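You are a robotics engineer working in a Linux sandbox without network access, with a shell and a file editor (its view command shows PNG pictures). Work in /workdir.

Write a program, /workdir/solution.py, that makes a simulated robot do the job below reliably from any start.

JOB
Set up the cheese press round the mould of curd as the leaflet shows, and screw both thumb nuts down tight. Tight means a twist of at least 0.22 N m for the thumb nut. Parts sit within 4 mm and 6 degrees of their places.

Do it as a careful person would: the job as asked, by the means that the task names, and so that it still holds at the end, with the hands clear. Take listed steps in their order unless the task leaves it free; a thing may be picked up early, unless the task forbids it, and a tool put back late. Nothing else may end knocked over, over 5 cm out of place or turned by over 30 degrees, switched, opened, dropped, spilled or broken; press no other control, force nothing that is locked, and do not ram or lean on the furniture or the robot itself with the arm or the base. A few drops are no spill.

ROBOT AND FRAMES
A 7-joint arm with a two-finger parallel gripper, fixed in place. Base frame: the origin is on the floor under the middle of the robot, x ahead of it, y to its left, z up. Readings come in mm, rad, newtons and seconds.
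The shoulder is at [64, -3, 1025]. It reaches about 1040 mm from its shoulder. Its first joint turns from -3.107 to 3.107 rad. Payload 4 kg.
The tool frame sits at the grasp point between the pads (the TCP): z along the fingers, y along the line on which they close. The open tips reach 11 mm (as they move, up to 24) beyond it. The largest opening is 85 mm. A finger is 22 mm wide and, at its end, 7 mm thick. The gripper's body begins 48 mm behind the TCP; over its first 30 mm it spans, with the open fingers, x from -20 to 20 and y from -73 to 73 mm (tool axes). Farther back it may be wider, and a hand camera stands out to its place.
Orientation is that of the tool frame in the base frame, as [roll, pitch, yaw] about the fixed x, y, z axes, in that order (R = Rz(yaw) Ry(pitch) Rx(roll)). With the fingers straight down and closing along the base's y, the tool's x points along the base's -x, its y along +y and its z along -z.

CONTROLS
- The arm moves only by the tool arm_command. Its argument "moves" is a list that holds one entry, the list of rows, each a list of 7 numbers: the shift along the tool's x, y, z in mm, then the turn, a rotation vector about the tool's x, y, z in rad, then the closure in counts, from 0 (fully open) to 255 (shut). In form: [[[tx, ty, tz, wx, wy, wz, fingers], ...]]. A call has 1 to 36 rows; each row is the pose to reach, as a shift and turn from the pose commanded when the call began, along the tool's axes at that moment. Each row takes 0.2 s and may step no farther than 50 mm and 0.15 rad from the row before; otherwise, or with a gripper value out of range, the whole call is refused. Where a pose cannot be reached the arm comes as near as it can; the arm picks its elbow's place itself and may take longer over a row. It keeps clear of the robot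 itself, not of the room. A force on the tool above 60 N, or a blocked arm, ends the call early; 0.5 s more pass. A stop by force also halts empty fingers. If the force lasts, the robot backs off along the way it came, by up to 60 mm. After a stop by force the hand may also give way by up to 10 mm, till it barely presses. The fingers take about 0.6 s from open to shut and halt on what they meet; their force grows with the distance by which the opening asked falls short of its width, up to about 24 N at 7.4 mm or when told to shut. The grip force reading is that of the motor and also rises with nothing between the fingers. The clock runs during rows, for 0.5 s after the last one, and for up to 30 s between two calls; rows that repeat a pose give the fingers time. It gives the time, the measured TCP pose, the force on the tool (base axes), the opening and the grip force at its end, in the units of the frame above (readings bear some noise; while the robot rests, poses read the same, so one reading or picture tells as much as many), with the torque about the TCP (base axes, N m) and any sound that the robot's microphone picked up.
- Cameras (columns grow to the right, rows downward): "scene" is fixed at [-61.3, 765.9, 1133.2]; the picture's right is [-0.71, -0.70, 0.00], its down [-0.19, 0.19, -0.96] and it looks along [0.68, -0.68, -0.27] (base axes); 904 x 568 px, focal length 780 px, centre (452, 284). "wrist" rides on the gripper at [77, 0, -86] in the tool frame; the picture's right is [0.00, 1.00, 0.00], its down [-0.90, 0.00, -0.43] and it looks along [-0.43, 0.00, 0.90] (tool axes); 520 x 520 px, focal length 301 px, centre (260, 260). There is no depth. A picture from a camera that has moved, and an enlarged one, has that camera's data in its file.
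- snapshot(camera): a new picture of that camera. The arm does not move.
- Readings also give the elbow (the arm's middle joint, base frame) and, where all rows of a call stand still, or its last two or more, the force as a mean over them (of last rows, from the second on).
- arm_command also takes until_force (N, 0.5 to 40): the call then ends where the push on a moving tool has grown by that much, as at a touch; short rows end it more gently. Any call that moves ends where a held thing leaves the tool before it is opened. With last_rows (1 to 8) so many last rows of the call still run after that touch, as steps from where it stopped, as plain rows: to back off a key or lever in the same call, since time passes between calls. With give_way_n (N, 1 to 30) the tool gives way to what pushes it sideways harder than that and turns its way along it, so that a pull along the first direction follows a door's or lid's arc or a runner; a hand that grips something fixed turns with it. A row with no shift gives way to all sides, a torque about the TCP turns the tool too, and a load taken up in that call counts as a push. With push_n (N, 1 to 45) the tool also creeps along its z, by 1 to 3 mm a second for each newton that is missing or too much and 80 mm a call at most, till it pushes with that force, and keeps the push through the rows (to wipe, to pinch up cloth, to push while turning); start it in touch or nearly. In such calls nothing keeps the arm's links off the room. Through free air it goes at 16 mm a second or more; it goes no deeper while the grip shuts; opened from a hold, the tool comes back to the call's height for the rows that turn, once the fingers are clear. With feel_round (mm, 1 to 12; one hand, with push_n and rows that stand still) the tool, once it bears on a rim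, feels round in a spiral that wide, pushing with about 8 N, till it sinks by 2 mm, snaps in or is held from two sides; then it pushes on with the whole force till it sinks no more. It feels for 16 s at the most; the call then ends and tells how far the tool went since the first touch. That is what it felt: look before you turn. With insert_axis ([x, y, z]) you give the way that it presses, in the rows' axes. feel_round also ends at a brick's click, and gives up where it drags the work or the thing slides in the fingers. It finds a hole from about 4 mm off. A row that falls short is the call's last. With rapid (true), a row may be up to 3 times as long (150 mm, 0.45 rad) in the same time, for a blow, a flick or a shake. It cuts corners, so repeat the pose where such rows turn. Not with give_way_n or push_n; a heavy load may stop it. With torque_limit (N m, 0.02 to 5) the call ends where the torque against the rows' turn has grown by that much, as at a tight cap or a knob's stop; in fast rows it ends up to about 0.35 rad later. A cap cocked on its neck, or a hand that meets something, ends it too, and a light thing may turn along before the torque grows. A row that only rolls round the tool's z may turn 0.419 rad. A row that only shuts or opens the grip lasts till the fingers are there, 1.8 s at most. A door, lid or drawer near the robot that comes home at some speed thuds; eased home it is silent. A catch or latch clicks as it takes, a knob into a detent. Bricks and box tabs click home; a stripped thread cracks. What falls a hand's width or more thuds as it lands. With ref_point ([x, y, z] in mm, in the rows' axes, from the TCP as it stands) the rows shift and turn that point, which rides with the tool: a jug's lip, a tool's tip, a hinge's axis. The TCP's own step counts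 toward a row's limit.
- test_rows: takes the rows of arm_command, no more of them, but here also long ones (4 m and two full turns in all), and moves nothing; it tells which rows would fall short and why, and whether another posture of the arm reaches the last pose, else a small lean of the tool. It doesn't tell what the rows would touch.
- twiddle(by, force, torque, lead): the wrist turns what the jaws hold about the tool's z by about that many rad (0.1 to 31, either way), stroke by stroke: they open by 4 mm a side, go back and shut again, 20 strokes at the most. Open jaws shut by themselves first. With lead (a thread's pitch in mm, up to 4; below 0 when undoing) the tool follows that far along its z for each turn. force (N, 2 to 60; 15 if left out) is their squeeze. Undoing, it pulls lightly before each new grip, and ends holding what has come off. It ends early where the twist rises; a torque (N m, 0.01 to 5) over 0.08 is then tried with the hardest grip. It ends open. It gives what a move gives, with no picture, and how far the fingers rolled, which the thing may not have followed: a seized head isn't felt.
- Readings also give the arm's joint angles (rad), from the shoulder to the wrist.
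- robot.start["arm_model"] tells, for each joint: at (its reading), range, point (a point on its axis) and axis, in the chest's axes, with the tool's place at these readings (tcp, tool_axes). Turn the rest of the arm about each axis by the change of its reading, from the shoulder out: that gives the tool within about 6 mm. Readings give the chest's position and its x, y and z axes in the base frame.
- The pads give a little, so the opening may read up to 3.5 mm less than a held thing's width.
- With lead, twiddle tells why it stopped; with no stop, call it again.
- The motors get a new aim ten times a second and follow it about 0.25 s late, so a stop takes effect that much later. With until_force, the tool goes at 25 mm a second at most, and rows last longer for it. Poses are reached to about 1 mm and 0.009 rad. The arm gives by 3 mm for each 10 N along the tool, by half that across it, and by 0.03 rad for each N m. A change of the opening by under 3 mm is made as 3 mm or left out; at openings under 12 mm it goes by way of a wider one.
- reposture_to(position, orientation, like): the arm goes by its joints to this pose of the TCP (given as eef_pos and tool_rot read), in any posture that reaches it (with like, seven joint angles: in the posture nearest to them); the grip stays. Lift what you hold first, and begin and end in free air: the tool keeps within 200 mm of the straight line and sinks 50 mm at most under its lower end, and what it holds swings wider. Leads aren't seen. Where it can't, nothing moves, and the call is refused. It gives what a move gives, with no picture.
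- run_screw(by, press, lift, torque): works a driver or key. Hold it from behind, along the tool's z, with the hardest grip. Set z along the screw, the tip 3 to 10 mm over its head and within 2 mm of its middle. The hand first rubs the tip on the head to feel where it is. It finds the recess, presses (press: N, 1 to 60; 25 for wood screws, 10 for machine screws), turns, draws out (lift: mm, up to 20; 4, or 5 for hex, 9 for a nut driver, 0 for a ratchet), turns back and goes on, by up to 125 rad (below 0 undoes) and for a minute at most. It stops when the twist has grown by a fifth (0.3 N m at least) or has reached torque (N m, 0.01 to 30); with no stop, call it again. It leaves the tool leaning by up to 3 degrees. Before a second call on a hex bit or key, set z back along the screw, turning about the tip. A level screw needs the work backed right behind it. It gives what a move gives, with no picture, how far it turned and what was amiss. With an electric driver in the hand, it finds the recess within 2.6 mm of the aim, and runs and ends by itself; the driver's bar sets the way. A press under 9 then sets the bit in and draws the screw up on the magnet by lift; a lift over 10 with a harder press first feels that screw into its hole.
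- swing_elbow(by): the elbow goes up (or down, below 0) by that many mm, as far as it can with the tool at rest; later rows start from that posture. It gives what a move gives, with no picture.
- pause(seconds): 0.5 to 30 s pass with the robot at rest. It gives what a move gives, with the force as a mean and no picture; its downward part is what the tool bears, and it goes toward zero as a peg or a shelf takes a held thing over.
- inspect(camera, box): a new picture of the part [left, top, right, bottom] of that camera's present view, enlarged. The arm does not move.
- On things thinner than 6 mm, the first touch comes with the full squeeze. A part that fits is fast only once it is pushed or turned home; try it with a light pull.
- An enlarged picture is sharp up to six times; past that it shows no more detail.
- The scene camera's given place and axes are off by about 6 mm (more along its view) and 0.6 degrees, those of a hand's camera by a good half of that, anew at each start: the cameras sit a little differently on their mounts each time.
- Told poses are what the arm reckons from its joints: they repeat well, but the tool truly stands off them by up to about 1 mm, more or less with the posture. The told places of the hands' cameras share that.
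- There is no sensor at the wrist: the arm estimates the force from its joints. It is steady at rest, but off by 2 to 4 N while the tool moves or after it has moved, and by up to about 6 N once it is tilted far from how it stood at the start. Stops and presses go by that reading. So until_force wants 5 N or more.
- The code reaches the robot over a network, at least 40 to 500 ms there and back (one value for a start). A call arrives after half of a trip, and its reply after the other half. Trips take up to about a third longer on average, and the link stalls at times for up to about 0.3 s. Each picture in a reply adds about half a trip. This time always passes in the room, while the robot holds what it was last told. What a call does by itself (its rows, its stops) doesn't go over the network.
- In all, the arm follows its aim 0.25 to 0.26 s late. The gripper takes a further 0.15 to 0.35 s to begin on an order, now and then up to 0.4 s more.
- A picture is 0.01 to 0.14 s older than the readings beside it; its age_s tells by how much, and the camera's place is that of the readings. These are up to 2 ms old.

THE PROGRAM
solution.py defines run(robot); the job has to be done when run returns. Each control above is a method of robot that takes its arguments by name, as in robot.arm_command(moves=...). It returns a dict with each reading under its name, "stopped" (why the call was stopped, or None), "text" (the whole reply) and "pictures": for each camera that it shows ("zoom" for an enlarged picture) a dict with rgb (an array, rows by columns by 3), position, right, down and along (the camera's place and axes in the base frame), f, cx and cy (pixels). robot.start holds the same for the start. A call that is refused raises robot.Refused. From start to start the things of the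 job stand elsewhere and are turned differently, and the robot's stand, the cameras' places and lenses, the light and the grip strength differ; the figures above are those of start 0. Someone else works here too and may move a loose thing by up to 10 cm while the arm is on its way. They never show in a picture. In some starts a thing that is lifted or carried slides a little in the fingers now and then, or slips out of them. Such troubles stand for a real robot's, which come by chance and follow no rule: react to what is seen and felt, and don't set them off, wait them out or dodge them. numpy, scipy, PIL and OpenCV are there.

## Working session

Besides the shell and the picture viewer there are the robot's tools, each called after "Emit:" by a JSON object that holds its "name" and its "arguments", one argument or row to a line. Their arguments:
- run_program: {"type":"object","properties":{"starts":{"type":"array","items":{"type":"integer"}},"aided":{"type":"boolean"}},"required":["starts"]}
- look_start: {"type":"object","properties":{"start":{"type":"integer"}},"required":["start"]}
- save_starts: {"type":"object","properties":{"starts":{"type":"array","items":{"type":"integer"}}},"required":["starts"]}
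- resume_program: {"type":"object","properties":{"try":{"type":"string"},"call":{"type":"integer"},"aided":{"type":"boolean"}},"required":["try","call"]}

Start 0 reads:
time_s: 0.0
eef_pos: [283.1, 362.8, 1001.9]
tool_rot: [3.14, 0.002, -3.141]
wrist_force: [0.0, 0.0, 0.0]
wrist_torque: [0.0, 0.0, 0.0]
grip_width: 85.1
grip_force: 0.0
joint angles: [0.983, 0.321, -0.045, 1.616, 0.016, 1.203, 2.11]
elbow: [138.1, 106.9, 1424.0]
chest position: [-0.0, 0.1, 1024.7]
chest axes: [[1.0, 0.0, 0.0], [0.0, 1.0, 0.0], [0.0, 0.0, 1.0]]
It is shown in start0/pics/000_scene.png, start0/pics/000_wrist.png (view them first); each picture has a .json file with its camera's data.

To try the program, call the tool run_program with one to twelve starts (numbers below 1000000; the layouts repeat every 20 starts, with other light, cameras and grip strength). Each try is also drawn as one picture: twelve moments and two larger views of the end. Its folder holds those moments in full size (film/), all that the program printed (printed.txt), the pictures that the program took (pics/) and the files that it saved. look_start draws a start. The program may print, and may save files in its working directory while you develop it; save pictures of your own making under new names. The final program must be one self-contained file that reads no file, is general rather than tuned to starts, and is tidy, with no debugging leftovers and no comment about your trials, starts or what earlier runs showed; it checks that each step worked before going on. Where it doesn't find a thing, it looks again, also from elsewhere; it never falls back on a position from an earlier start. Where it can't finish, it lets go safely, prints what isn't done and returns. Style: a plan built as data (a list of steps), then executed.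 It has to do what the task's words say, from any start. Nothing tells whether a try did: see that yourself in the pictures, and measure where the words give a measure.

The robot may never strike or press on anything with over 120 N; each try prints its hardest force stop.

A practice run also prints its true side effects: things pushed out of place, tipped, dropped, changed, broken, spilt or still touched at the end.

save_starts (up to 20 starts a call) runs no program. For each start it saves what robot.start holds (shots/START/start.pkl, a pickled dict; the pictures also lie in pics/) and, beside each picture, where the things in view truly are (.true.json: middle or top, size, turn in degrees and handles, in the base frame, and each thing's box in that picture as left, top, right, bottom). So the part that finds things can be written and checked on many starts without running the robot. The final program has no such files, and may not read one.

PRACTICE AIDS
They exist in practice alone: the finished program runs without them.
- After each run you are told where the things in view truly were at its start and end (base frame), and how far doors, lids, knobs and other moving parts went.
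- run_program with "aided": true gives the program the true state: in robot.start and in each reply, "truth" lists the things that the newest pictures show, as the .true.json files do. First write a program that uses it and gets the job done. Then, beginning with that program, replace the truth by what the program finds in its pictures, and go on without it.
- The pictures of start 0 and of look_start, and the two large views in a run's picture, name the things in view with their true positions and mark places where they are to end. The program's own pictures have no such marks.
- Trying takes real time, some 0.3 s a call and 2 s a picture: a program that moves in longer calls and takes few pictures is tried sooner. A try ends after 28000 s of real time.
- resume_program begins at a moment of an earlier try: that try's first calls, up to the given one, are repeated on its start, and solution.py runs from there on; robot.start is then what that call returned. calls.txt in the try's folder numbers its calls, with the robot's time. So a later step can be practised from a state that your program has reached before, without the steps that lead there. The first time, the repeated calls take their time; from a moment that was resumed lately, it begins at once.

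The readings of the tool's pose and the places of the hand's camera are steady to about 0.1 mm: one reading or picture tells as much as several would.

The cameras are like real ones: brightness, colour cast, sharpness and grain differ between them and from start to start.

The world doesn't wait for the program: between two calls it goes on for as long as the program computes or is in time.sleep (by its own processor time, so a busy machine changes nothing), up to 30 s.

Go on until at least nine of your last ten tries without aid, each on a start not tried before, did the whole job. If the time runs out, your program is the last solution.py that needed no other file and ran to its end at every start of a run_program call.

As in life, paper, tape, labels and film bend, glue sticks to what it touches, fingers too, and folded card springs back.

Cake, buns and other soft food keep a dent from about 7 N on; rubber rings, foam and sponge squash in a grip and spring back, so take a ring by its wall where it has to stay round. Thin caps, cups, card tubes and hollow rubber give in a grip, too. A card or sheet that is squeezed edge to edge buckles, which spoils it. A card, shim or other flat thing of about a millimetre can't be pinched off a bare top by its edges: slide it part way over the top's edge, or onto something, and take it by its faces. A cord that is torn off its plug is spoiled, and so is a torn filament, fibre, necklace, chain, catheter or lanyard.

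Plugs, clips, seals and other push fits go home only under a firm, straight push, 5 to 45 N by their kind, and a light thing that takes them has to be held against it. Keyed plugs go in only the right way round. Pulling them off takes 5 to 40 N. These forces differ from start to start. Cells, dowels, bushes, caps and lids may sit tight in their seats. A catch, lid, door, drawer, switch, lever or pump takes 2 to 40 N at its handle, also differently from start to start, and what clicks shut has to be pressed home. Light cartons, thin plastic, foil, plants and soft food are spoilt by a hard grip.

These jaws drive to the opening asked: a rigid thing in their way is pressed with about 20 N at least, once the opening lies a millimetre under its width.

```bash
cd /workdir; ls -laR . | head -50; cat start0/pics/*.json; python3 -c "import cv2, scipy, numpy; print(cv2.__version__, scipy.__version__, numpy.__version__)"; nproc; free -g
```

```text
.:
total 16
drwxr-xr-x  4 agent agent 4096 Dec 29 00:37 .
drwxr-xr-x 22 root  root  4096 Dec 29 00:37 ..
drwxr-xr-x  2 agent agent 4096 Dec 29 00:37 pics
drwxr-xr-x  3 agent agent 4096 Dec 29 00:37 start0

./pics:
total 8
drwxr-xr-x 2 agent agent 4096 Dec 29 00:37 .
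drwxr-xr-x 4 agent agent 4096 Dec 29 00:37 ..

./start0:
total 12
drwxr-xr-x 3 agent agent 4096 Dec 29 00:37 .
drwxr-xr-x 4 agent agent 4096 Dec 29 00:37 ..
drwxr-xr-x 2 agent agent 4096 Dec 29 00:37 pics

./start0/pics:
total 1148
drwxr-xr-x 2 agent agent   4096 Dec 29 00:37 .
drwxr-xr-x 3 agent agent   4096 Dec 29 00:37 ..
-rw-r--r-- 1 agent agent    194 Jan  1  1970 000_scene.json
-rw-r--r-- 1 agent agent 797987 Jan  1  1970 000_scene.png
-rw-r--r-- 1 agent agent    190 Jan  1  1970 000_wrist.json
-rw-r--r-- 1 agent agent 356412 Jan  1  1970 000_wrist.png
{"position": [-61.3, 765.9, 1133.2], "right": [-0.7102, -0.704, 0.0], "down": [-0.1896, 0.1913, -0.9631], "along": [0.678, -0.684, -0.2693], "f": 780.3, "cx": 452.0, "cy": 284.0, "age_s": 0.047}{"position": [206.0, 362.4, 1088.3], "right": [0.0, 1.0, 0.0019], "down": [0.9023, -0.0009, 0.4313], "along": [0.4313, 0.0017, -0.9023], "f": 300.7, "cx": 260.0, "cy": 260.0, "age_s": 0.042}4.12.0 1.16.1 2.3.5
2
               total        used        free      shared  buff/cache   available
Mem:               3           0           3           0           0           3
Swap:              0           0           0
```

View /workdir/start0/pics/000_scene.png

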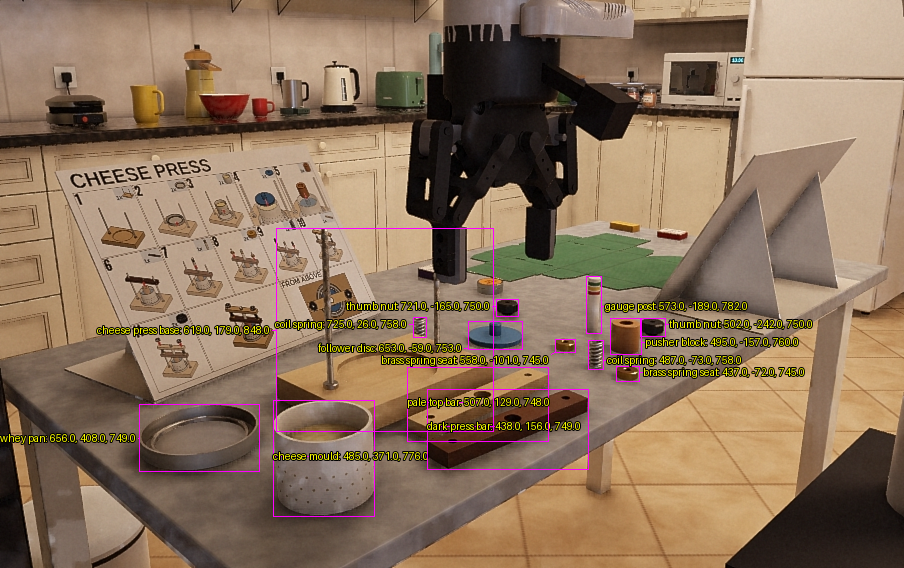

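View /workdir/start0/pics/000_wrist.png

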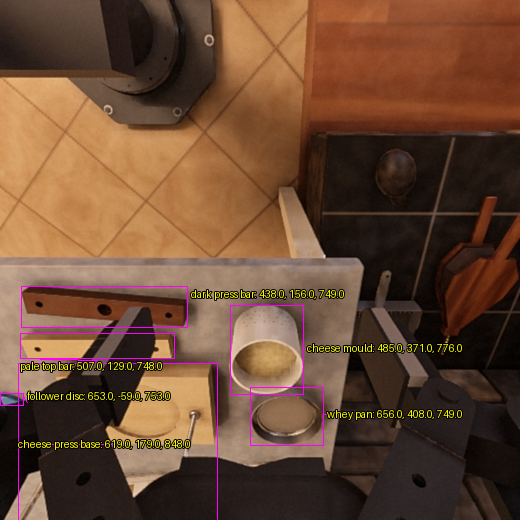

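Emit:
{"name": "save_starts", "arguments": {
  "starts": [0,1,2,3,4,5,6,7,8,9,10,11,12,13,14,15,16,17,18,19]
}}

```text
shots/0: start.pkl, pics/000_scene.true.json, pics/000_wrist.true.json
shots/1: start.pkl, pics/000_scene.true.json, pics/000_wrist.true.json
shots/2: start.pkl, pics/000_scene.true.json, pics/000_wrist.true.json
shots/3: start.pkl, pics/000_scene.true.json, pics/000_wrist.true.json
shots/4: start.pkl, pics/000_scene.true.json, pics/000_wrist.true.json
shots/5: start.pkl, pics/000_scene.true.json, pics/000_wrist.true.json
shots/6: start.pkl, pics/000_scene.true.json, pics/000_wrist.true.json
shots/7: start.pkl, pics/000_scene.true.json, pics/000_wrist.true.json
shots/8: start.pkl, pics/000_scene.true.json, pics/000_wrist.true.json
shots/9: start.pkl, pics/000_scene.true.json, pics/000_wrist.true.json
shots/10: start.pkl, pics/000_scene.true.json, pics/000_wrist.true.json
shots/11: start.pkl, pics/000_scene.true.json, pics/000_wrist.true.json
shots/12: start.pkl, pics/000_scene.true.json, pics/000_wrist.true.json
shots/13: start.pkl, pics/000_scene.true.json, pics/000_wrist.true.json
shots/14: start.pkl, pics/000_scene.true.json, pics/000_wrist.true.json
shots/15: start.pkl, pics/000_scene.true.json, pics/000_wrist.true.json
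shots/16: start.pkl, pics/000_scene.true.json, pics/000_wrist.true.json
shots/17: start.pkl, pics/000_scene.true.json, pics/000_wrist.true.json
shots/18: start.pkl, pics/000_scene.true.json, pics/000_wrist.true.json
shots/19: start.pkl, pics/000_scene.true.json, pics/000_wrist.true.json
```

Emit:
{"name": "look_start", "arguments": {
  "start": 1
}}

```text
time_s: 0.0
eef_pos: [486.2, 237.8, 1073.1]
tool_rot: [3.141, 0.0, 3.14]
wrist_force: [0.0, 0.0, 0.0]
wrist_torque: [0.0, 0.0, 0.0]
grip_width: 85.2
grip_force: 0.0
joint angles: [0.244, 0.468, -0.45, 1.21, 0.199, 1.508, 2.477]
elbow: [243.1, 39.0, 1402.0]
chest position: [-0.0, 0.2, 1024.8]
chest axes: [[1.0, -0.0004, 0.0], [0.0004, 1.0, 0.0], [0.0, 0.0, 1.0]]
pictures: runs/002_start1/pics/000_scene.png, runs/002_start1/pics/000_wrist.png
```

```bash
cd /workdir; ls -R shots/0; cat shots/0/pics/000_scene.true.json; echo; cat shots/0/pics/000_wrist.true.json; python3 -c "
import pickle
d=pickle.load(open('shots/0/start.pkl','rb'))
for k,v in d.items():
    if k!='pictures': print(k,':',v)
print({k:{kk:(vv if kk!='rgb' else vv.shape) for kk,vv in v.items()} for k,v in d['pictures'].items()})
"
```

```text
shots/0:
pics
start.pkl

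shots/0/pics:
000_scene.json
000_scene.png
000_scene.true.json
000_wrist.json
000_wrist.png
000_wrist.true.json
{"time_s": 0.0, "things": [{"name": "cheese press base", "centre": [619.0, 179.0, 848.0], "size": [220.0, 150.0, 217.0], "yaw": -90.0, "tilt": 0, "foot_top_z": [740.0, 957.0], "box": [276, 228, 493, 431]}, {"name": "gauge post", "centre": [573.0, -189.0, 782.0], "size": [18.0, 18.0, 85.0], "yaw": -105.0, "tilt": 0, "foot_top_z": [740.0, 825.0], "box": [586, 276, 601, 333]}, {"name": "whey pan", "centre": [656.0, 408.0, 749.0], "size": [120.0, 120.0, 18.0], "yaw": 170.0, "tilt": 0, "foot_top_z": [740.0, 758.0], "box": [139, 404, 259, 471]}, {"name": "cheese mould", "centre": [485.0, 371.0, 776.0], "size": [90.0, 90.0, 72.0], "yaw": 168.0, "tilt": 0, "foot_top_z": [740.0, 812.0], "box": [273, 400, 374, 516]}, {"name": "follower disc", "centre": [653.0, -59.0, 753.0], "size": [80.0, 80.0, 26.0], "yaw": 46.0, "tilt": 0, "foot_top_z": [740.0, 766.0], "box": [468, 321, 522, 349]}, {"name": "pusher block", "centre": [495.0, -157.0, 760.0], "size": [40.0, 40.0, 40.0], "yaw": 106.0, "tilt": 0, "foot_top_z": [740.0, 780.0], "box": [610, 318, 641, 354]}, {"name": "dark press bar", "centre": [438.0, 156.0, 749.0], "size": [210.0, 34.0, 18.0], "yaw": -96.0, "tilt": 0, "foot_top_z": [740.0, 758.0], "box": [427, 389, 588, 469]}, {"name": "pale top bar", "centre": [507.0, 129.0, 748.0], "size": [210.0, 34.0, 16.0], "yaw": -90.0, "tilt": 0, "foot_top_z": [740.0, 756.0], "box": [407, 367, 548, 441]}, {"name": "brass spring seat", "centre": [437.0, -72.0, 745.0], "size": [28.0, 28.0, 10.0], "yaw": 82.0, "tilt": 0, "foot_top_z": [740.0, 750.0], "box": [616, 366, 639, 381]}, {"name": "coil spring", "centre": [725.0, 26.0, 758.0], "size": [19.0, 19.0, 36.0], "yaw": 30.0, "tilt": 0,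 "foot_top_z": [740.0, 776.0], "box": [413, 317, 426, 337]}, {"name": "brass spring seat", "centre": [558.0, -101.0, 745.0], "size": [28.0, 28.0, 10.0], "yaw": -103.0, "tilt": 0, "foot_top_z": [740.0, 750.0], "box": [555, 339, 575, 352]}, {"name": "coil spring", "centre": [487.0, -73.0, 758.0], "size": [19.0, 19.0, 36.0], "yaw": 9.0, "tilt": 0, "foot_top_z": [740.0, 776.0], "box": [588, 340, 603, 369]}, {"name": "thumb nut", "centre": [721.0, -165.0, 750.0], "size": [36.0, 36.0, 20.0], "yaw": -151.0, "tilt": 0, "foot_top_z": [740.0, 760.0], "box": [496, 299, 518, 316]}, {"name": "thumb nut", "centre": [502.0, -242.0, 750.0], "size": [36.0, 36.0, 20.0], "yaw": -138.0, "tilt": 0, "foot_top_z": [740.0, 760.0], "box": [640, 318, 665, 336]}]}
{"time_s": 0.0, "things": [{"name": "cheese press base", "centre": [619.0, 179.0, 848.0], "size": [220.0, 150.0, 217.0], "yaw": -90.0, "tilt": 0, "foot_top_z": [740.0, 957.0], "box": [18, 363, 217, 520]}, {"name": "gauge post", "centre": [573.0, -189.0, 782.0], "size": [18.0, 18.0, 85.0], "yaw": -105.0, "tilt": 0, "foot_top_z": [740.0, 825.0]}, {"name": "whey pan", "centre": [656.0, 408.0, 749.0], "size": [120.0, 120.0, 18.0], "yaw": 170.0, "tilt": 0, "foot_top_z": [740.0, 758.0], "box": [250, 387, 323, 445]}, {"name": "cheese mould", "centre": [485.0, 371.0, 776.0], "size": [90.0, 90.0, 72.0], "yaw": 168.0, "tilt": 0, "foot_top_z": [740.0, 812.0], "box": [230, 305, 303, 394]}, {"name": "follower disc", "centre": [653.0, -59.0, 753.0], "size": [80.0, 80.0, 26.0], "yaw": 46.0, "tilt": 0, "foot_top_z": [740.0, 766.0], "box": [0, 393, 23, 405]}, {"name": "pusher block", "centre": [495.0, -157.0, 760.0], "size": [40.0, 40.0, 40.0], "yaw": 106.0, "tilt": 0, "foot_top_z": [740.0, 780.0]}, {"name": "dark press bar", "centre": [438.0, 156.0, 749.0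], "size": [210.0, 34.0, 18.0], "yaw": -96.0, "tilt": 0, "foot_top_z": [740.0, 758.0], "box": [21, 286, 187, 327]}, {"name": "pale top bar", "centre": [507.0, 129.0, 748.0], "size": [210.0, 34.0, 16.0], "yaw": -90.0, "tilt": 0, "foot_top_z": [740.0, 756.0], "box": [20, 333, 174, 358]}, {"name": "brass spring seat", "centre": [437.0, -72.0, 745.0], "size": [28.0, 28.0, 10.0], "yaw": 82.0, "tilt": 0, "foot_top_z": [740.0, 750.0]}, {"name": "coil spring", "centre": [725.0, 26.0, 758.0], "size": [19.0, 19.0, 36.0], "yaw": 30.0, "tilt": 0, "foot_top_z": [740.0, 776.0]}, {"name": "brass spring seat", "centre": [558.0, -101.0, 745.0], "size": [28.0, 28.0, 10.0], "yaw": -103.0, "tilt": 0, "foot_top_z": [740.0, 750.0]}, {"name": "coil spring", "centre": [487.0, -73.0, 758.0], "size": [19.0, 19.0, 36.0], "yaw": 9.0, "tilt": 0, "foot_top_z": [740.0, 776.0]}, {"name": "thumb nut", "centre": [721.0, -165.0, 750.0], "size": [36.0, 36.0, 20.0], "yaw": -151.0, "tilt": 0, "foot_top_z": [740.0, 760.0]}, {"name": "thumb nut", "centre": [502.0, -242.0, 750.0], "size": [36.0, 36.0, 20.0], "yaw": -138.0, "tilt": 0, "foot_top_z": [740.0, 760.0]}]}stopped : None
text : time_s: 0.0
eef_pos: [283.1, 362.8, 1001.9]
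tool_rot: [3.14, 0.002, -3.141]
wrist_force: [0.0, 0.0, 0.0]
wrist_torque: [0.0, 0.0, 0.0]
grip_width: 85.1
grip_force: 0.0
joint angles: [0.983, 0.321, -0.045, 1.616, 0.016, 1.203, 2.11]
elbow: [138.1, 106.9, 1424.0]
chest position: [-0.0, 0.1, 1024.7]
chest axes: [[1.0, 0.0, 0.0], [0.0, 1.0, 0.0], [0.0, 0.0, 1.0]]
time_s : 0.0
eef_pos : [283.1, 362.8, 1001.9]
tool_rot : [3.14, 0.002, -3.141]
wrist_force : [0.0, 0.0, 0.0]
wrist_torque : [0.0, 0.0, 0.0]
grip_width : 85.1
grip_force : 0.0
joint angles : [0.983, 0.321, -0.045, 1.616, 0.016, 1.203, 2.11]
elbow : [138.1, 106.9, 1424.0]
chest position : [-0.0, 0.1, 1024.7]
chest axes : [[1.0, 0.0, 0.0], [0.0, 1.0, 0.0], [0.0, 0.0, 1.0]]
arm_model : {'at': [0.98332, 0.32114, -0.04485, 1.61687, 0.01536, 1.20218, 2.10993], 'range': [[-3.05433, 3.05433], [-2.19911, 2.19911], [-3.05433, 3.05433], [0.03491, 2.53073], [-3.05433, 3.05433], [-2.04204, 2.04204], [-3.05433, 3.05433]], 'point': [[60.0, 0.0, -128.4], [64.5, -3.0, 0.0], [106.6, 48.8, 199.6], [137.9, 107.4, 399.3], [232.4, 277.6, 324.6], [283.1, 362.5, 286.6], [283.1, 362.8, 119.2]], 'axis': [[0.0, 0.0, 1.0], [-0.8324, 0.5542, 0.0], [-0.175, -0.2628, -0.9489], [-0.8551, 0.5182, 0.0142], [-0.4794, -0.8009, 0.3588], [-0.858, 0.5136, -0.0001], [-0.001, -0.0014, 1.0]], 'slides': [False, False, False, False, False, False, False], 'tcp': [283.2, 363.0, -22.9], 'tool_axes': [[-1.0, 0.0002, -0.001], [0.0002, 1.0, 0.0014], [0.001, 0.0014, -1.0]]}
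{'scene': {'position': array([ -61.3,  765.9, 1133.2]), 'right': array([-0.7102, -0.704 ,  0.    ]), 'down': array([-0.1896,  0.1913, -0.9631]), 'along': array([ 0.678 , -0.684 , -0.2693]), 'f': 780.3, 'cx': 452.0, 'cy': 284.0, 'age_s': 0.047, 'rgb': (568, 904, 3)}, 'wrist': {'position': array([ 206. ,  362.4, 1088.3]), 'right': array([0.    , 1.    , 0.0019]), 'down': array([ 9.023e-01, -9.000e-04,  4.313e-01]), 'along': array([ 0.4313,  0.0017, -0.9023]), 'f': 300.7, 'cx': 260.0, 'cy': 260.0, 'age_s': 0.042, 'rgb': (520, 520, 3)}}
```

View /workdir/runs/002_start1/pics/000_scene.png

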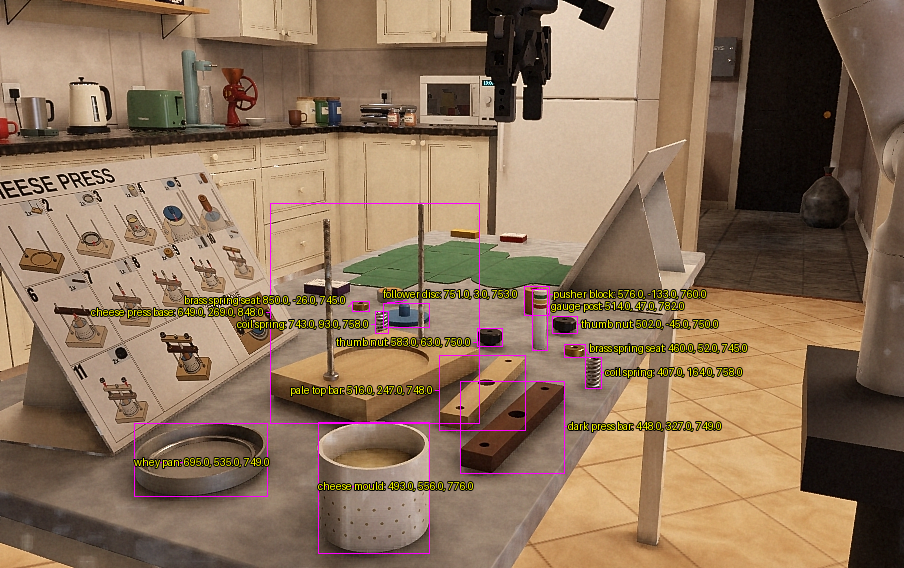

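View /workdir/runs/002_start1/pics/000_wrist.png

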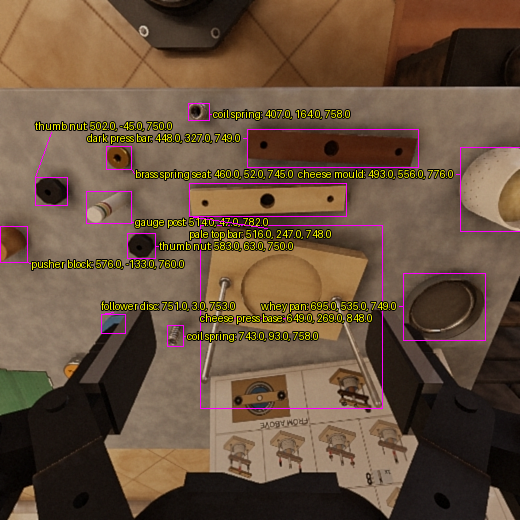

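```bash
cd /workdir; cat > solution.py <<'E'
def run(robot):
    for box in ([50,140,380,410],[60,165,200,270],[160,160,300,260],[240,150,350,250],[90,240,230,330],[200,215,350,300],[120,310,240,400],[200,280,310,370],[265,260,370,340],
       [400,260,680,470],[570,270,670,390],[460,280,540,360],[130,390,270,480],[260,390,390,520],[270,220,500,440]):
        r=robot.inspect(camera="scene",box=box)
    print(r['text'])
    print({k:(v if k!='rgb' else v.shape) for k,v in r['pictures']['zoom'].items()})
E
python3 - <<'E'
import json,pickle
for s in range(20):
    t=json.load(open(f'/workdir/shots/{s}/pics/000_scene.true.json'))['things']
    d=pickle.load(open(f'/workdir/shots/{s}/start.pkl','rb'))
    print(s,d['eef_pos'],d['tool_rot'],d['chest position'],d['pictures']['scene']['position'],d['pictures']['scene']['f'],d['pictures']['wrist']['f'], len(t))
    print('   ',' | '.join(f"{x['name'].split()[-2][:5]+x['name'].split()[-1][:4]} {x['centre'][0]:.0f},{x['centre'][1]:.0f}"+(f",y{x['yaw']:.0f}" if 'bar' in x['name'] or 'base' in x['name'] else '') for x in t), t[0]['foot_top_z'])
import collections
sz=collections.defaultdict(set)
for s in range(20):
    for x in json.load(open(f'/workdir/shots/{s}/pics/000_scene.true.json'))['things']:
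        sz[x['name']].add((tuple(x['size']),x['tilt']))
for k,v in sz.items(): print(k,v)
E
```

```text
0 [283.1, 362.8, 1001.9] [3.14, 0.002, -3.141] [-0.0, 0.1, 1024.7] [ -61.3  765.9 1133.2] 780.3 300.7 14
    pressbase 619,179,y-90 | gaugepost 573,-189 | wheypan 656,408 | cheesmoul 485,371 | follodisc 653,-59 | pushebloc 495,-157 | pressbar 438,156,y-96 | topbar 507,129,y-90 | sprinseat 437,-72 | coilspri 725,26 | sprinseat 558,-101 | coilspri 487,-73 | thumbnut 721,-165 | thumbnut 502,-242 [740.0, 957.0]
1 [486.2, 237.8, 1073.1] [3.141, 0.0, 3.14] [-0.0, 0.2, 1024.8] [ 199.7 1064.5 1085. ] 780.3 300.7 14
    pressbase 649,269,y-101 | gaugepost 514,47 | wheypan 695,535 | cheesmoul 493,556 | follodisc 751,3 | pushebloc 576,-133 | pressbar 448,327,y-93 | topbar 516,247,y-88 | sprinseat 850,-26 | coilspri 743,93 | sprinseat 460,52 | coilspri 407,164 | thumbnut 502,-45 | thumbnut 583,63 [740.0, 957.0]
2 [541.3, 48.2, 997.2] [-3.141, 0.0, -3.142] [-0.1, -0.0, 1024.8] [ -14.5  815.3 1166.6] 780.3 300.7 15Traceback (most recent call last):
  File "<stdin>", line 6, in <module>
  File "<stdin>", line 6, in <genexpr>
IndexError: list index out of range
```

Emit:
{"name": "run_program", "arguments": {
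  "starts": [0],
  "aided": true
}}

```text
start 0: the program ran to its end; ended at 2 s after 15 calls; force stops 0; side effects: none; picture: runs/003_start0/film.png
truly, at the start (base frame, mm): cheese press base middle [619.0, 179.0, 848.0], turned -90.0 degrees; gauge post middle [573.0, -189.0, 782.0], turned -105.0 degrees; whey pan middle [656.0, 408.0, 749.0], turned 170.0 degrees; cheese mould middle [485.0, 371.0, 776.0], turned 168.0 degrees; follower disc middle [653.0, -59.0, 753.0], turned 46.0 degrees; pusher block middle [495.0, -157.0, 760.0], turned 106.0 degrees; dark press bar middle [438.0, 156.0, 749.0], turned -96.0 degrees; pale top bar middle [507.0, 129.0, 748.0], turned -90.0 degrees; brass spring seat middle [437.0, -72.0, 745.0], turned 82.0 degrees; coil spring middle [725.0, 26.0, 758.0], turned 30.0 degrees; brass spring seat middle [558.0, -101.0, 745.0], turned -103.0 degrees; coil spring middle [487.0, -73.0, 758.0], turned 9.0 degrees; thumb nut middle [721.0, -165.0, 750.0], turned -151.0 degrees; thumb nut middle [502.0, -242.0, 750.0], turned -138.0 degrees
truly, at the end (base frame, mm): cheese press base middle [619.0, 179.0, 848.0], turned -90.0 degrees; gauge post middle [573.0, -189.0, 782.0], turned -105.0 degrees; whey pan middle [656.0, 408.0, 749.0], turned 170.0 degrees; cheese mould middle [485.0, 371.0, 776.0], turned 168.0 degrees; follower disc middle [653.0, -59.0, 753.0], turned 46.0 degrees; pusher block middle [495.0, -157.0, 760.0], turned 106.0 degrees; dark press bar middle [438.0, 156.0, 749.0], turned -96.0 degrees; pale top bar middle [507.0, 129.0, 748.0], turned -90.0 degrees; brass spring seat middle [437.0, -72.0, 745.0], turned 82.0 degrees; coil spring middle [725.0, 26.0, 758.0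], turned 30.0 degrees; brass spring seat middle [558.0, -101.0, 745.0], turned -103.0 degrees; coil spring middle [487.0, -73.0, 758.0], turned 9.0 degrees; thumb nut middle [721.0, -165.0, 750.0], turned -151.0 degrees; thumb nut middle [502.0, -242.0, 750.0], turned -138.0 degrees
2.58 times; it has an f, cx and cy of its own
{'position': array([ -61.3,  765.9, 1133.2]), 'right': array([-0.7102, -0.704 ,  0.    ]), 'down': array([-0.1896,  0.1913, -0.9631]), 'along': array([ 0.678 , -0.684 , -0.2693]), 'f': 2014.6, 'cx': 625.0, 'cy': 165.2, 'age_s': 0.047, 'rgb': (568, 904, 3)}
```

```bash
cd /workdir; ls runs/003_start0 runs/003_start0/*/; cat runs/003_start0/printed.txt; cat runs/003_start0/calls.txt
python3 - <<'E'
import json,pickle
for s in range(20):
    t=json.load(open(f'/workdir/shots/{s}/pics/000_scene.true.json'))['things']
    d=pickle.load(open(f'/workdir/shots/{s}/start.pkl','rb'))
    print(s,d['eef_pos'],d['tool_rot'],d['chest position'],d['pictures']['scene']['position'],d['pictures']['scene']['f'],d['pictures']['wrist']['f'], len(t))
    print('   ',' | '.join(f"{x['name'].replace(' ','')[-10:]} {x['centre'][0]:.0f},{x['centre'][1]:.0f}"+(f",y{x['yaw']:.0f}" if 'bar' in x['name'] or 'base' in x['name'] else '') for x in t), t[0]['foot_top_z'])
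import collections
sz=collections.defaultdict(set)
for s in range(20):
    for x in json.load(open(f'/workdir/shots/{s}/pics/000_scene.true.json'))['things']:
        sz[x['name']].add((tuple(x['size']),x['tilt']))
for k,v in sz.items(): print(k,v)
E
```

```text
runs/003_start0:
calls.txt
film
film.png
pics
printed.txt
solution.py

runs/003_start0/film/:
00_0s.png
01_0s.png
02_0s.png
03_0s.png
04_0s.png
05_0s.png
06_2s.png
07_2s.png
08_2s.png
09_2s.png
10_2s.png
11_2s.png

runs/003_start0/pics/:
000_scene.json
000_scene.png
000_wrist.json
000_wrist.png
001_zoom.json
001_zoom.png
002_zoom.json
002_zoom.png
003_zoom.json
003_zoom.png
004_zoom.json
004_zoom.png
005_zoom.json
005_zoom.png
006_zoom.json
006_zoom.png
007_zoom.json
007_zoom.png
008_zoom.json
008_zoom.png
009_zoom.json
009_zoom.png
010_zoom.json
010_zoom.png
011_zoom.json
011_zoom.png
012_zoom.json
012_zoom.png
013_zoom.json
013_zoom.png
014_zoom.json
014_zoom.png
015_zoom.json
015_zoom.png
2.58 times; it has an f, cx and cy of its own
{'position': array([ -61.3,  765.9, 1133.2]), 'right': array([-0.7102, -0.704 ,  0.    ]), 'down': array([-0.1896,  0.1913, -0.9631]), 'along': array([ 0.678 , -0.684 , -0.2693]), 'f': 2014.6, 'cx': 625.0, 'cy': 165.2, 'age_s': 0.047, 'rgb': (568, 904, 3)}
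1 0.1 s inspect
2 0.1 s inspect
3 0.3 s inspect
4 0.4 s inspect
5 0.5 s inspect
6 0.6 s inspect
7 0.7 s inspect
8 0.8 s inspect
9 0.9 s inspect
10 1.0 s inspect
11 1.1 s inspect
12 1.2 s inspect
13 1.4 s inspect
14 1.5 s inspect
15 1.6 s inspect
0 [283.1, 362.8, 1001.9] [3.14, 0.002, -3.141] [-0.0, 0.1, 1024.7] [ -61.3  765.9 1133.2] 780.3 300.7 14
    epressbase 619,179,y-90 | gaugepost 573,-189 | wheypan 656,408 | heesemould 485,371 | llowerdisc 653,-59 | usherblock 495,-157 | rkpressbar 438,156,y-96 | paletopbar 507,129,y-90 | springseat 437,-72 | coilspring 725,26 | springseat 558,-101 | coilspring 487,-73 | thumbnut 721,-165 | thumbnut 502,-242 [740.0, 957.0]
1 [486.2, 237.8, 1073.1] [3.141, 0.0, 3.14] [-0.0, 0.2, 1024.8] [ 199.7 1064.5 1085. ] 780.3 300.7 14
    epressbase 649,269,y-101 | gaugepost 514,47 | wheypan 695,535 | heesemould 493,556 | llowerdisc 751,3 | usherblock 576,-133 | rkpressbar 448,327,y-93 | paletopbar 516,247,y-88 | springseat 850,-26 | coilspring 743,93 | springseat 460,52 | coilspring 407,164 | thumbnut 502,-45 | thumbnut 583,63 [740.0, 957.0]
2 [541.3, 48.2, 997.2] [-3.141, 0.0, -3.142] [-0.1, -0.0, 1024.8] [ -14.5  815.3 1166.6] 780.3 300.7 15
    epressbase 579,103,y-89 | gaugepost 542,-239 | wheypan 621,370 | heesemould 431,316 | llowerdisc 574,-124 | usherblock 679,-165 | rkpressbar 388,112,y-92 | paletopbar 462,100,y-90 | springseat 439,-162 | coilspring 610,276 | springseat 418,-48 | coilspring 604,-301 | thumbnut 366,-113 | thumbnut 517,-296 | leaflet 838,21 [740.0, 957.0]
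3 [465.4, -56.5, 1095.0] [-3.14, 0.0, -3.14] [0.2, 0.1, 1024.8] [ -86.1  821.3 1098. ] 780.3 300.7 14
    epressbase 672,153,y-89 | gaugepost 705,-135 | wheypan 682,423 | heesemould 492,330 | llowerdisc 708,-39 | usherblock 617,-210 | rkpressbar 433,123,y-94 | paletopbar 553,152,y-90 | springseat 452,-119 | coilspring 580,-64 | springseat 534,-135 | coilspring 409,-43 | thumbnut 545,-13 | thumbnut 761,-171 [740.0, 957.0]
4 [278.0, 428.8, 1030.3] [3.142, 0.0, 3.141] [0.1, 0.1, 1024.9] [-201.  1172.6 1183.4] 780.3 300.7 14
    epressbase 687,240,y-81 | gaugepost 582,-74 | wheypan 717,492 | heesemould 530,491 | llowerdisc 741,34 | usherblock 499,-127 | rkpressbar 488,278,y-96 | paletopbar 554,242,y-91 | springseat 607,6 | coilspring 745,-100 | springseat 604,-180 | coilspring 518,112 | thumbnut 502,-55 | thumbnut 543,29 [740.0, 957.0]
5 [441.3, 127.5, 1015.2] [3.141, -0.002, 3.14] [-0.1, -0.1, 1024.7] [ 209.2 1060.9 1087.1] 780.3 300.7 14
    epressbase 647,268,y-104 | gaugepost 584,10 | wheypan 691,490 | heesemould 506,500 | llowerdisc 712,-136 | usherblock 539,-162 | rkpressbar 441,224,y93 | paletopbar 512,250,y-90 | springseat 425,57 | coilspring 737,4 | springseat 699,78 | coilspring 489,62 | thumbnut 527,-16 | thumbnut 638,42 [740.0, 957.0]
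6 [510.6, -186.0, 1015.9] [3.141, 0.0, 3.141] [0.1, 0.1, 1024.8] [ 173.   866.9 1234.6] 780.3 300.7 16
    epressbase 706,161,y103 | gaugepost 637,-108 | wheypan 725,402 | heesemould 535,410 | llowerdisc 762,-43 | usherblock 765,-142 | rkpressbar 505,81,y-86 | paletopbar 562,150,y-90 | springseat 548,-84 | coilspring 452,15 | springseat 484,-138 | coilspring 742,-251 | thumbnut 628,-41 | thumbnut 571,-157 | leaflet 526,-565 | ghtlidwing 754,-443 [740.0, 957.0]
7 [242.4, 390.8, 1055.5] [3.14, 0.0, 3.14] [0.0, -0.0, 1024.9] [ 189.  1054.8 1234.8] 780.3 300.7 14
    epressbase 663,281,y-93 | gaugepost 696,54 | wheypan 703,514 | heesemould 482,443 | llowerdisc 738,-34 | usherblock 526,-67 | rkpressbar 419,222,y-92 | paletopbar 507,189,y-92 | springseat 645,-144 | coilspring 633,20 | springseat 776,159 | coilspring 698,121 | thumbnut 581,107 | thumbnut 448,27 [740.0, 957.0]
8 [465.1, -66.0, 1086.0] [3.141, 0.0, 3.14] [0.1, 0.0, 1024.8] [ 100.4  909.9 1284.2] 780.3 300.7 14
    epressbase 631,236,y-95 | gaugepost 588,-45 | wheypan 696,484 | heesemould 538,460 | llowerdisc 713,-28 | usherblock 689,-142 | rkpressbar 434,315,y-90 | paletopbar 503,249,y-88 | springseat 852,39 | coilspring 687,386 | springseat 562,26 | coilspring 436,-15 | thumbnut 442,136 | thumbnut 513,-63 [740.0, 957.0]
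9 [452.7, -308.9, 1070.2] [3.141, 0.0, -3.141] [0.0, 0.1, 1025.0] [ 200.5  878.4 1073. ] 780.3 300.7 15
    epressbase 644,117,y-98 | gaugepost 635,-182 | wheypan 665,350 | heesemould 509,349 | llowerdisc 668,-283 | usherblock 550,-163 | rkpressbar 441,110,y-92 | paletopbar 512,66,y-93 | springseat 623,-102 | coilspring 421,-81 | springseat 575,-46 | coilspring 465,-77 | thumbnut 702,-83 | thumbnut 837,-131 | leaflet 476,-615 [740.0, 957.0]
10 [269.2, 372.8, 1077.2] [3.14, -0.002, 3.14] [-0.2, 0.2, 1024.7] [-116.2  750.7 1224.8] 780.3 300.7 14
    epressbase 590,100,y-90 | gaugepost 610,-227 | wheypan 656,363 | heesemould 463,345 | llowerdisc 686,-98 | usherblock 404,-247 | rkpressbar 389,148,y-87 | paletopbar 447,164,y-90 | springseat 532,-322 | coilspring 714,6 | springseat 424,-100 | coilspring 555,-37 | thumbnut 474,-193 | thumbnut 704,-221 [740.0, 957.0]
11 [432.7, -156.8, 1082.2] [-3.14, 0.003, 3.14] [0.2, -0.2, 1024.8] [ -29.8  821.4 1280.9] 780.3 300.7 14
    epressbase 642,148,y-103 | gaugepost 578,-166 | wheypan 775,396 | heesemould 499,400 | llowerdisc 697,-55 | usherblock 696,-155 | rkpressbar 432,138,y88 | paletopbar 494,154,y-94 | springseat 619,-30 | coilspring 456,-20 | springseat 490,-160 | coilspring 612,-110 | thumbnut 522,-66 | thumbnut 685,-258 [740.0, 957.0]
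12 [473.5, -267.1, 1029.9] [-3.14, 0.002, 3.141] [-0.1, 0.0, 1024.8] [ 322.4  925.9 1116. ] 780.3 300.7 16
    epressbase 613,118,y-83 | gaugepost 515,-160 | wheypan 636,318 | heesemould 486,346 | llowerdisc 631,-125 | usherblock 462,-131 | rkpressbar 378,27,y-85 | paletopbar 448,148,y86 | springseat 547,-76 | coilspring 447,-16 | springseat 657,-227 | coilspring 516,-285 | thumbnut 421,-240 | thumbnut 446,-64 | leaflet 426,-615 | ghtlidwing 654,-492 [740.0, 957.0]
13 [435.8, 146.5, 1059.2] [-3.14, 0.003, -3.14] [-0.1, 0.1, 1024.8] [  55.8  994.7 1175. ] 780.3 300.7 14
    epressbase 591,245,y-79 | gaugepost 552,-85 | wheypan 599,536 | heesemould 426,530 | llowerdisc 502,48 | usherblock 705,22 | rkpressbar 503,414,y179 | paletopbar 415,255,y-63 | springseat 597,9 | coilspring 642,70 | springseat 650,-108 | coilspring 432,-83 | thumbnut 490,-42 | thumbnut 401,80 [740.0, 957.0]
14 [393.4, 362.5, 1007.7] [3.14, 0.0, 3.141] [0.1, 0.2, 1024.8] [ 227.4  982.4 1175.9] 780.3 300.7 14
    epressbase 723,190,y-89 | gaugepost 628,22 | wheypan 721,448 | heesemould 571,376 | llowerdisc 767,-24 | usherblock 729,-169 | rkpressbar 463,360,y-84 | paletopbar 572,164,y-90 | springseat 671,-149 | coilspring 679,12 | springseat 515,212 | coilspring 566,-4 | thumbnut 577,-74 | thumbnut 487,-34 [740.0, 957.0]
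15 [269.8, 417.9, 996.4] [-3.141, 0.0, 3.14] [0.1, 0.1, 1024.8] [-398.1 1049.4 1189.7] 780.3 300.7 14
    epressbase 609,291,y-87 | gaugepost 482,1 | wheypan 636,511 | heesemould 440,546 | llowerdisc 630,82 | usherblock 804,27 | rkpressbar 399,308,y-92 | paletopbar 470,341,y-96 | springseat 335,374 | coilspring 476,176 | springseat 569,-74 | coilspring 420,51 | thumbnut 501,127 | thumbnut 399,-78 [740.0, 957.0]
16 [457.7, -154.4, 1042.1] [3.142, 0.002, 3.141] [-0.2, -0.1, 1024.7] [ -76.7  782.3 1289.1] 778.2 300.7 16
    epressbase 590,200,y-90 | gaugepost 575,-114 | wheypan 609,429 | heesemould 426,488 | llowerdisc 678,-27 | usherblock 765,-118 | rkpressbar 378,206,y-92 | paletopbar 450,298,y-95 | springseat 570,41 | coilspring 452,136 | springseat 474,17 | coilspring 434,-122 | thumbnut 403,25 | thumbnut 422,-192 | leaflet 426,-515 | ghtlidwing 654,-393 [740.0, 957.0]
17 [297.8, 349.8, 1041.8] [3.142, -0.002, 3.136] [-0.1, -0.0, 1025.0] [-275.3 1042.7 1116.9] 780.3 300.7 14
    epressbase 703,93,y-87 | gaugepost 581,-233 | wheypan 811,342 | heesemould 546,348 | llowerdisc 761,-87 | usherblock 629,-103 | rkpressbar 490,105,y-98 | paletopbar 575,77,y-85 | springseat 690,307 | coilspring 812,-255 | springseat 490,-275 | coilspring 689,-296 | thumbnut 559,-70 | thumbnut 488,-96 [740.0, 957.0]
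18 [262.8, 377.2, 1078.0] [-3.142, 0.0, 3.142] [-0.1, 0.0, 1024.8] [ -78.6 -474.1 1119.7] 780.3 300.7 14
    epressbase 597,286,y-91 | gaugepost 661,86 | wheypan 620,509 | heesemould 413,484 | llowerdisc 406,-34 | usherblock 699,-6 | rkpressbar 386,263,y-90 | paletopbar 465,282,y-98 | springseat 545,119 | coilspring 518,-36 | springseat 559,-102 | coilspring 619,-38 | thumbnut 602,87 | thumbnut 497,53 [740.0, 957.0]
19 [314.0, 336.2, 1096.9] [-3.14, 0.0, 3.14] [-0.0, -0.1, 1024.9] [ 460.   888.5 1110.6] 761.2 300.7 14
    epressbase 674,75,y-90 | gaugepost 550,-129 | wheypan 682,289 | heesemould 497,332 | llowerdisc 762,-101 | usherblock 842,-196 | rkpressbar 478,120,y-87 | paletopbar 542,105,y-94 | springseat 761,-192 | coilspring 586,-260 | springseat 610,-156 | coilspring 753,-241 | thumbnut 542,-203 | thumbnut 697,-317 [740.0, 957.0]Traceback (most recent call last):
  File "<stdin>", line 11, in <module>
KeyError: 'size'
```

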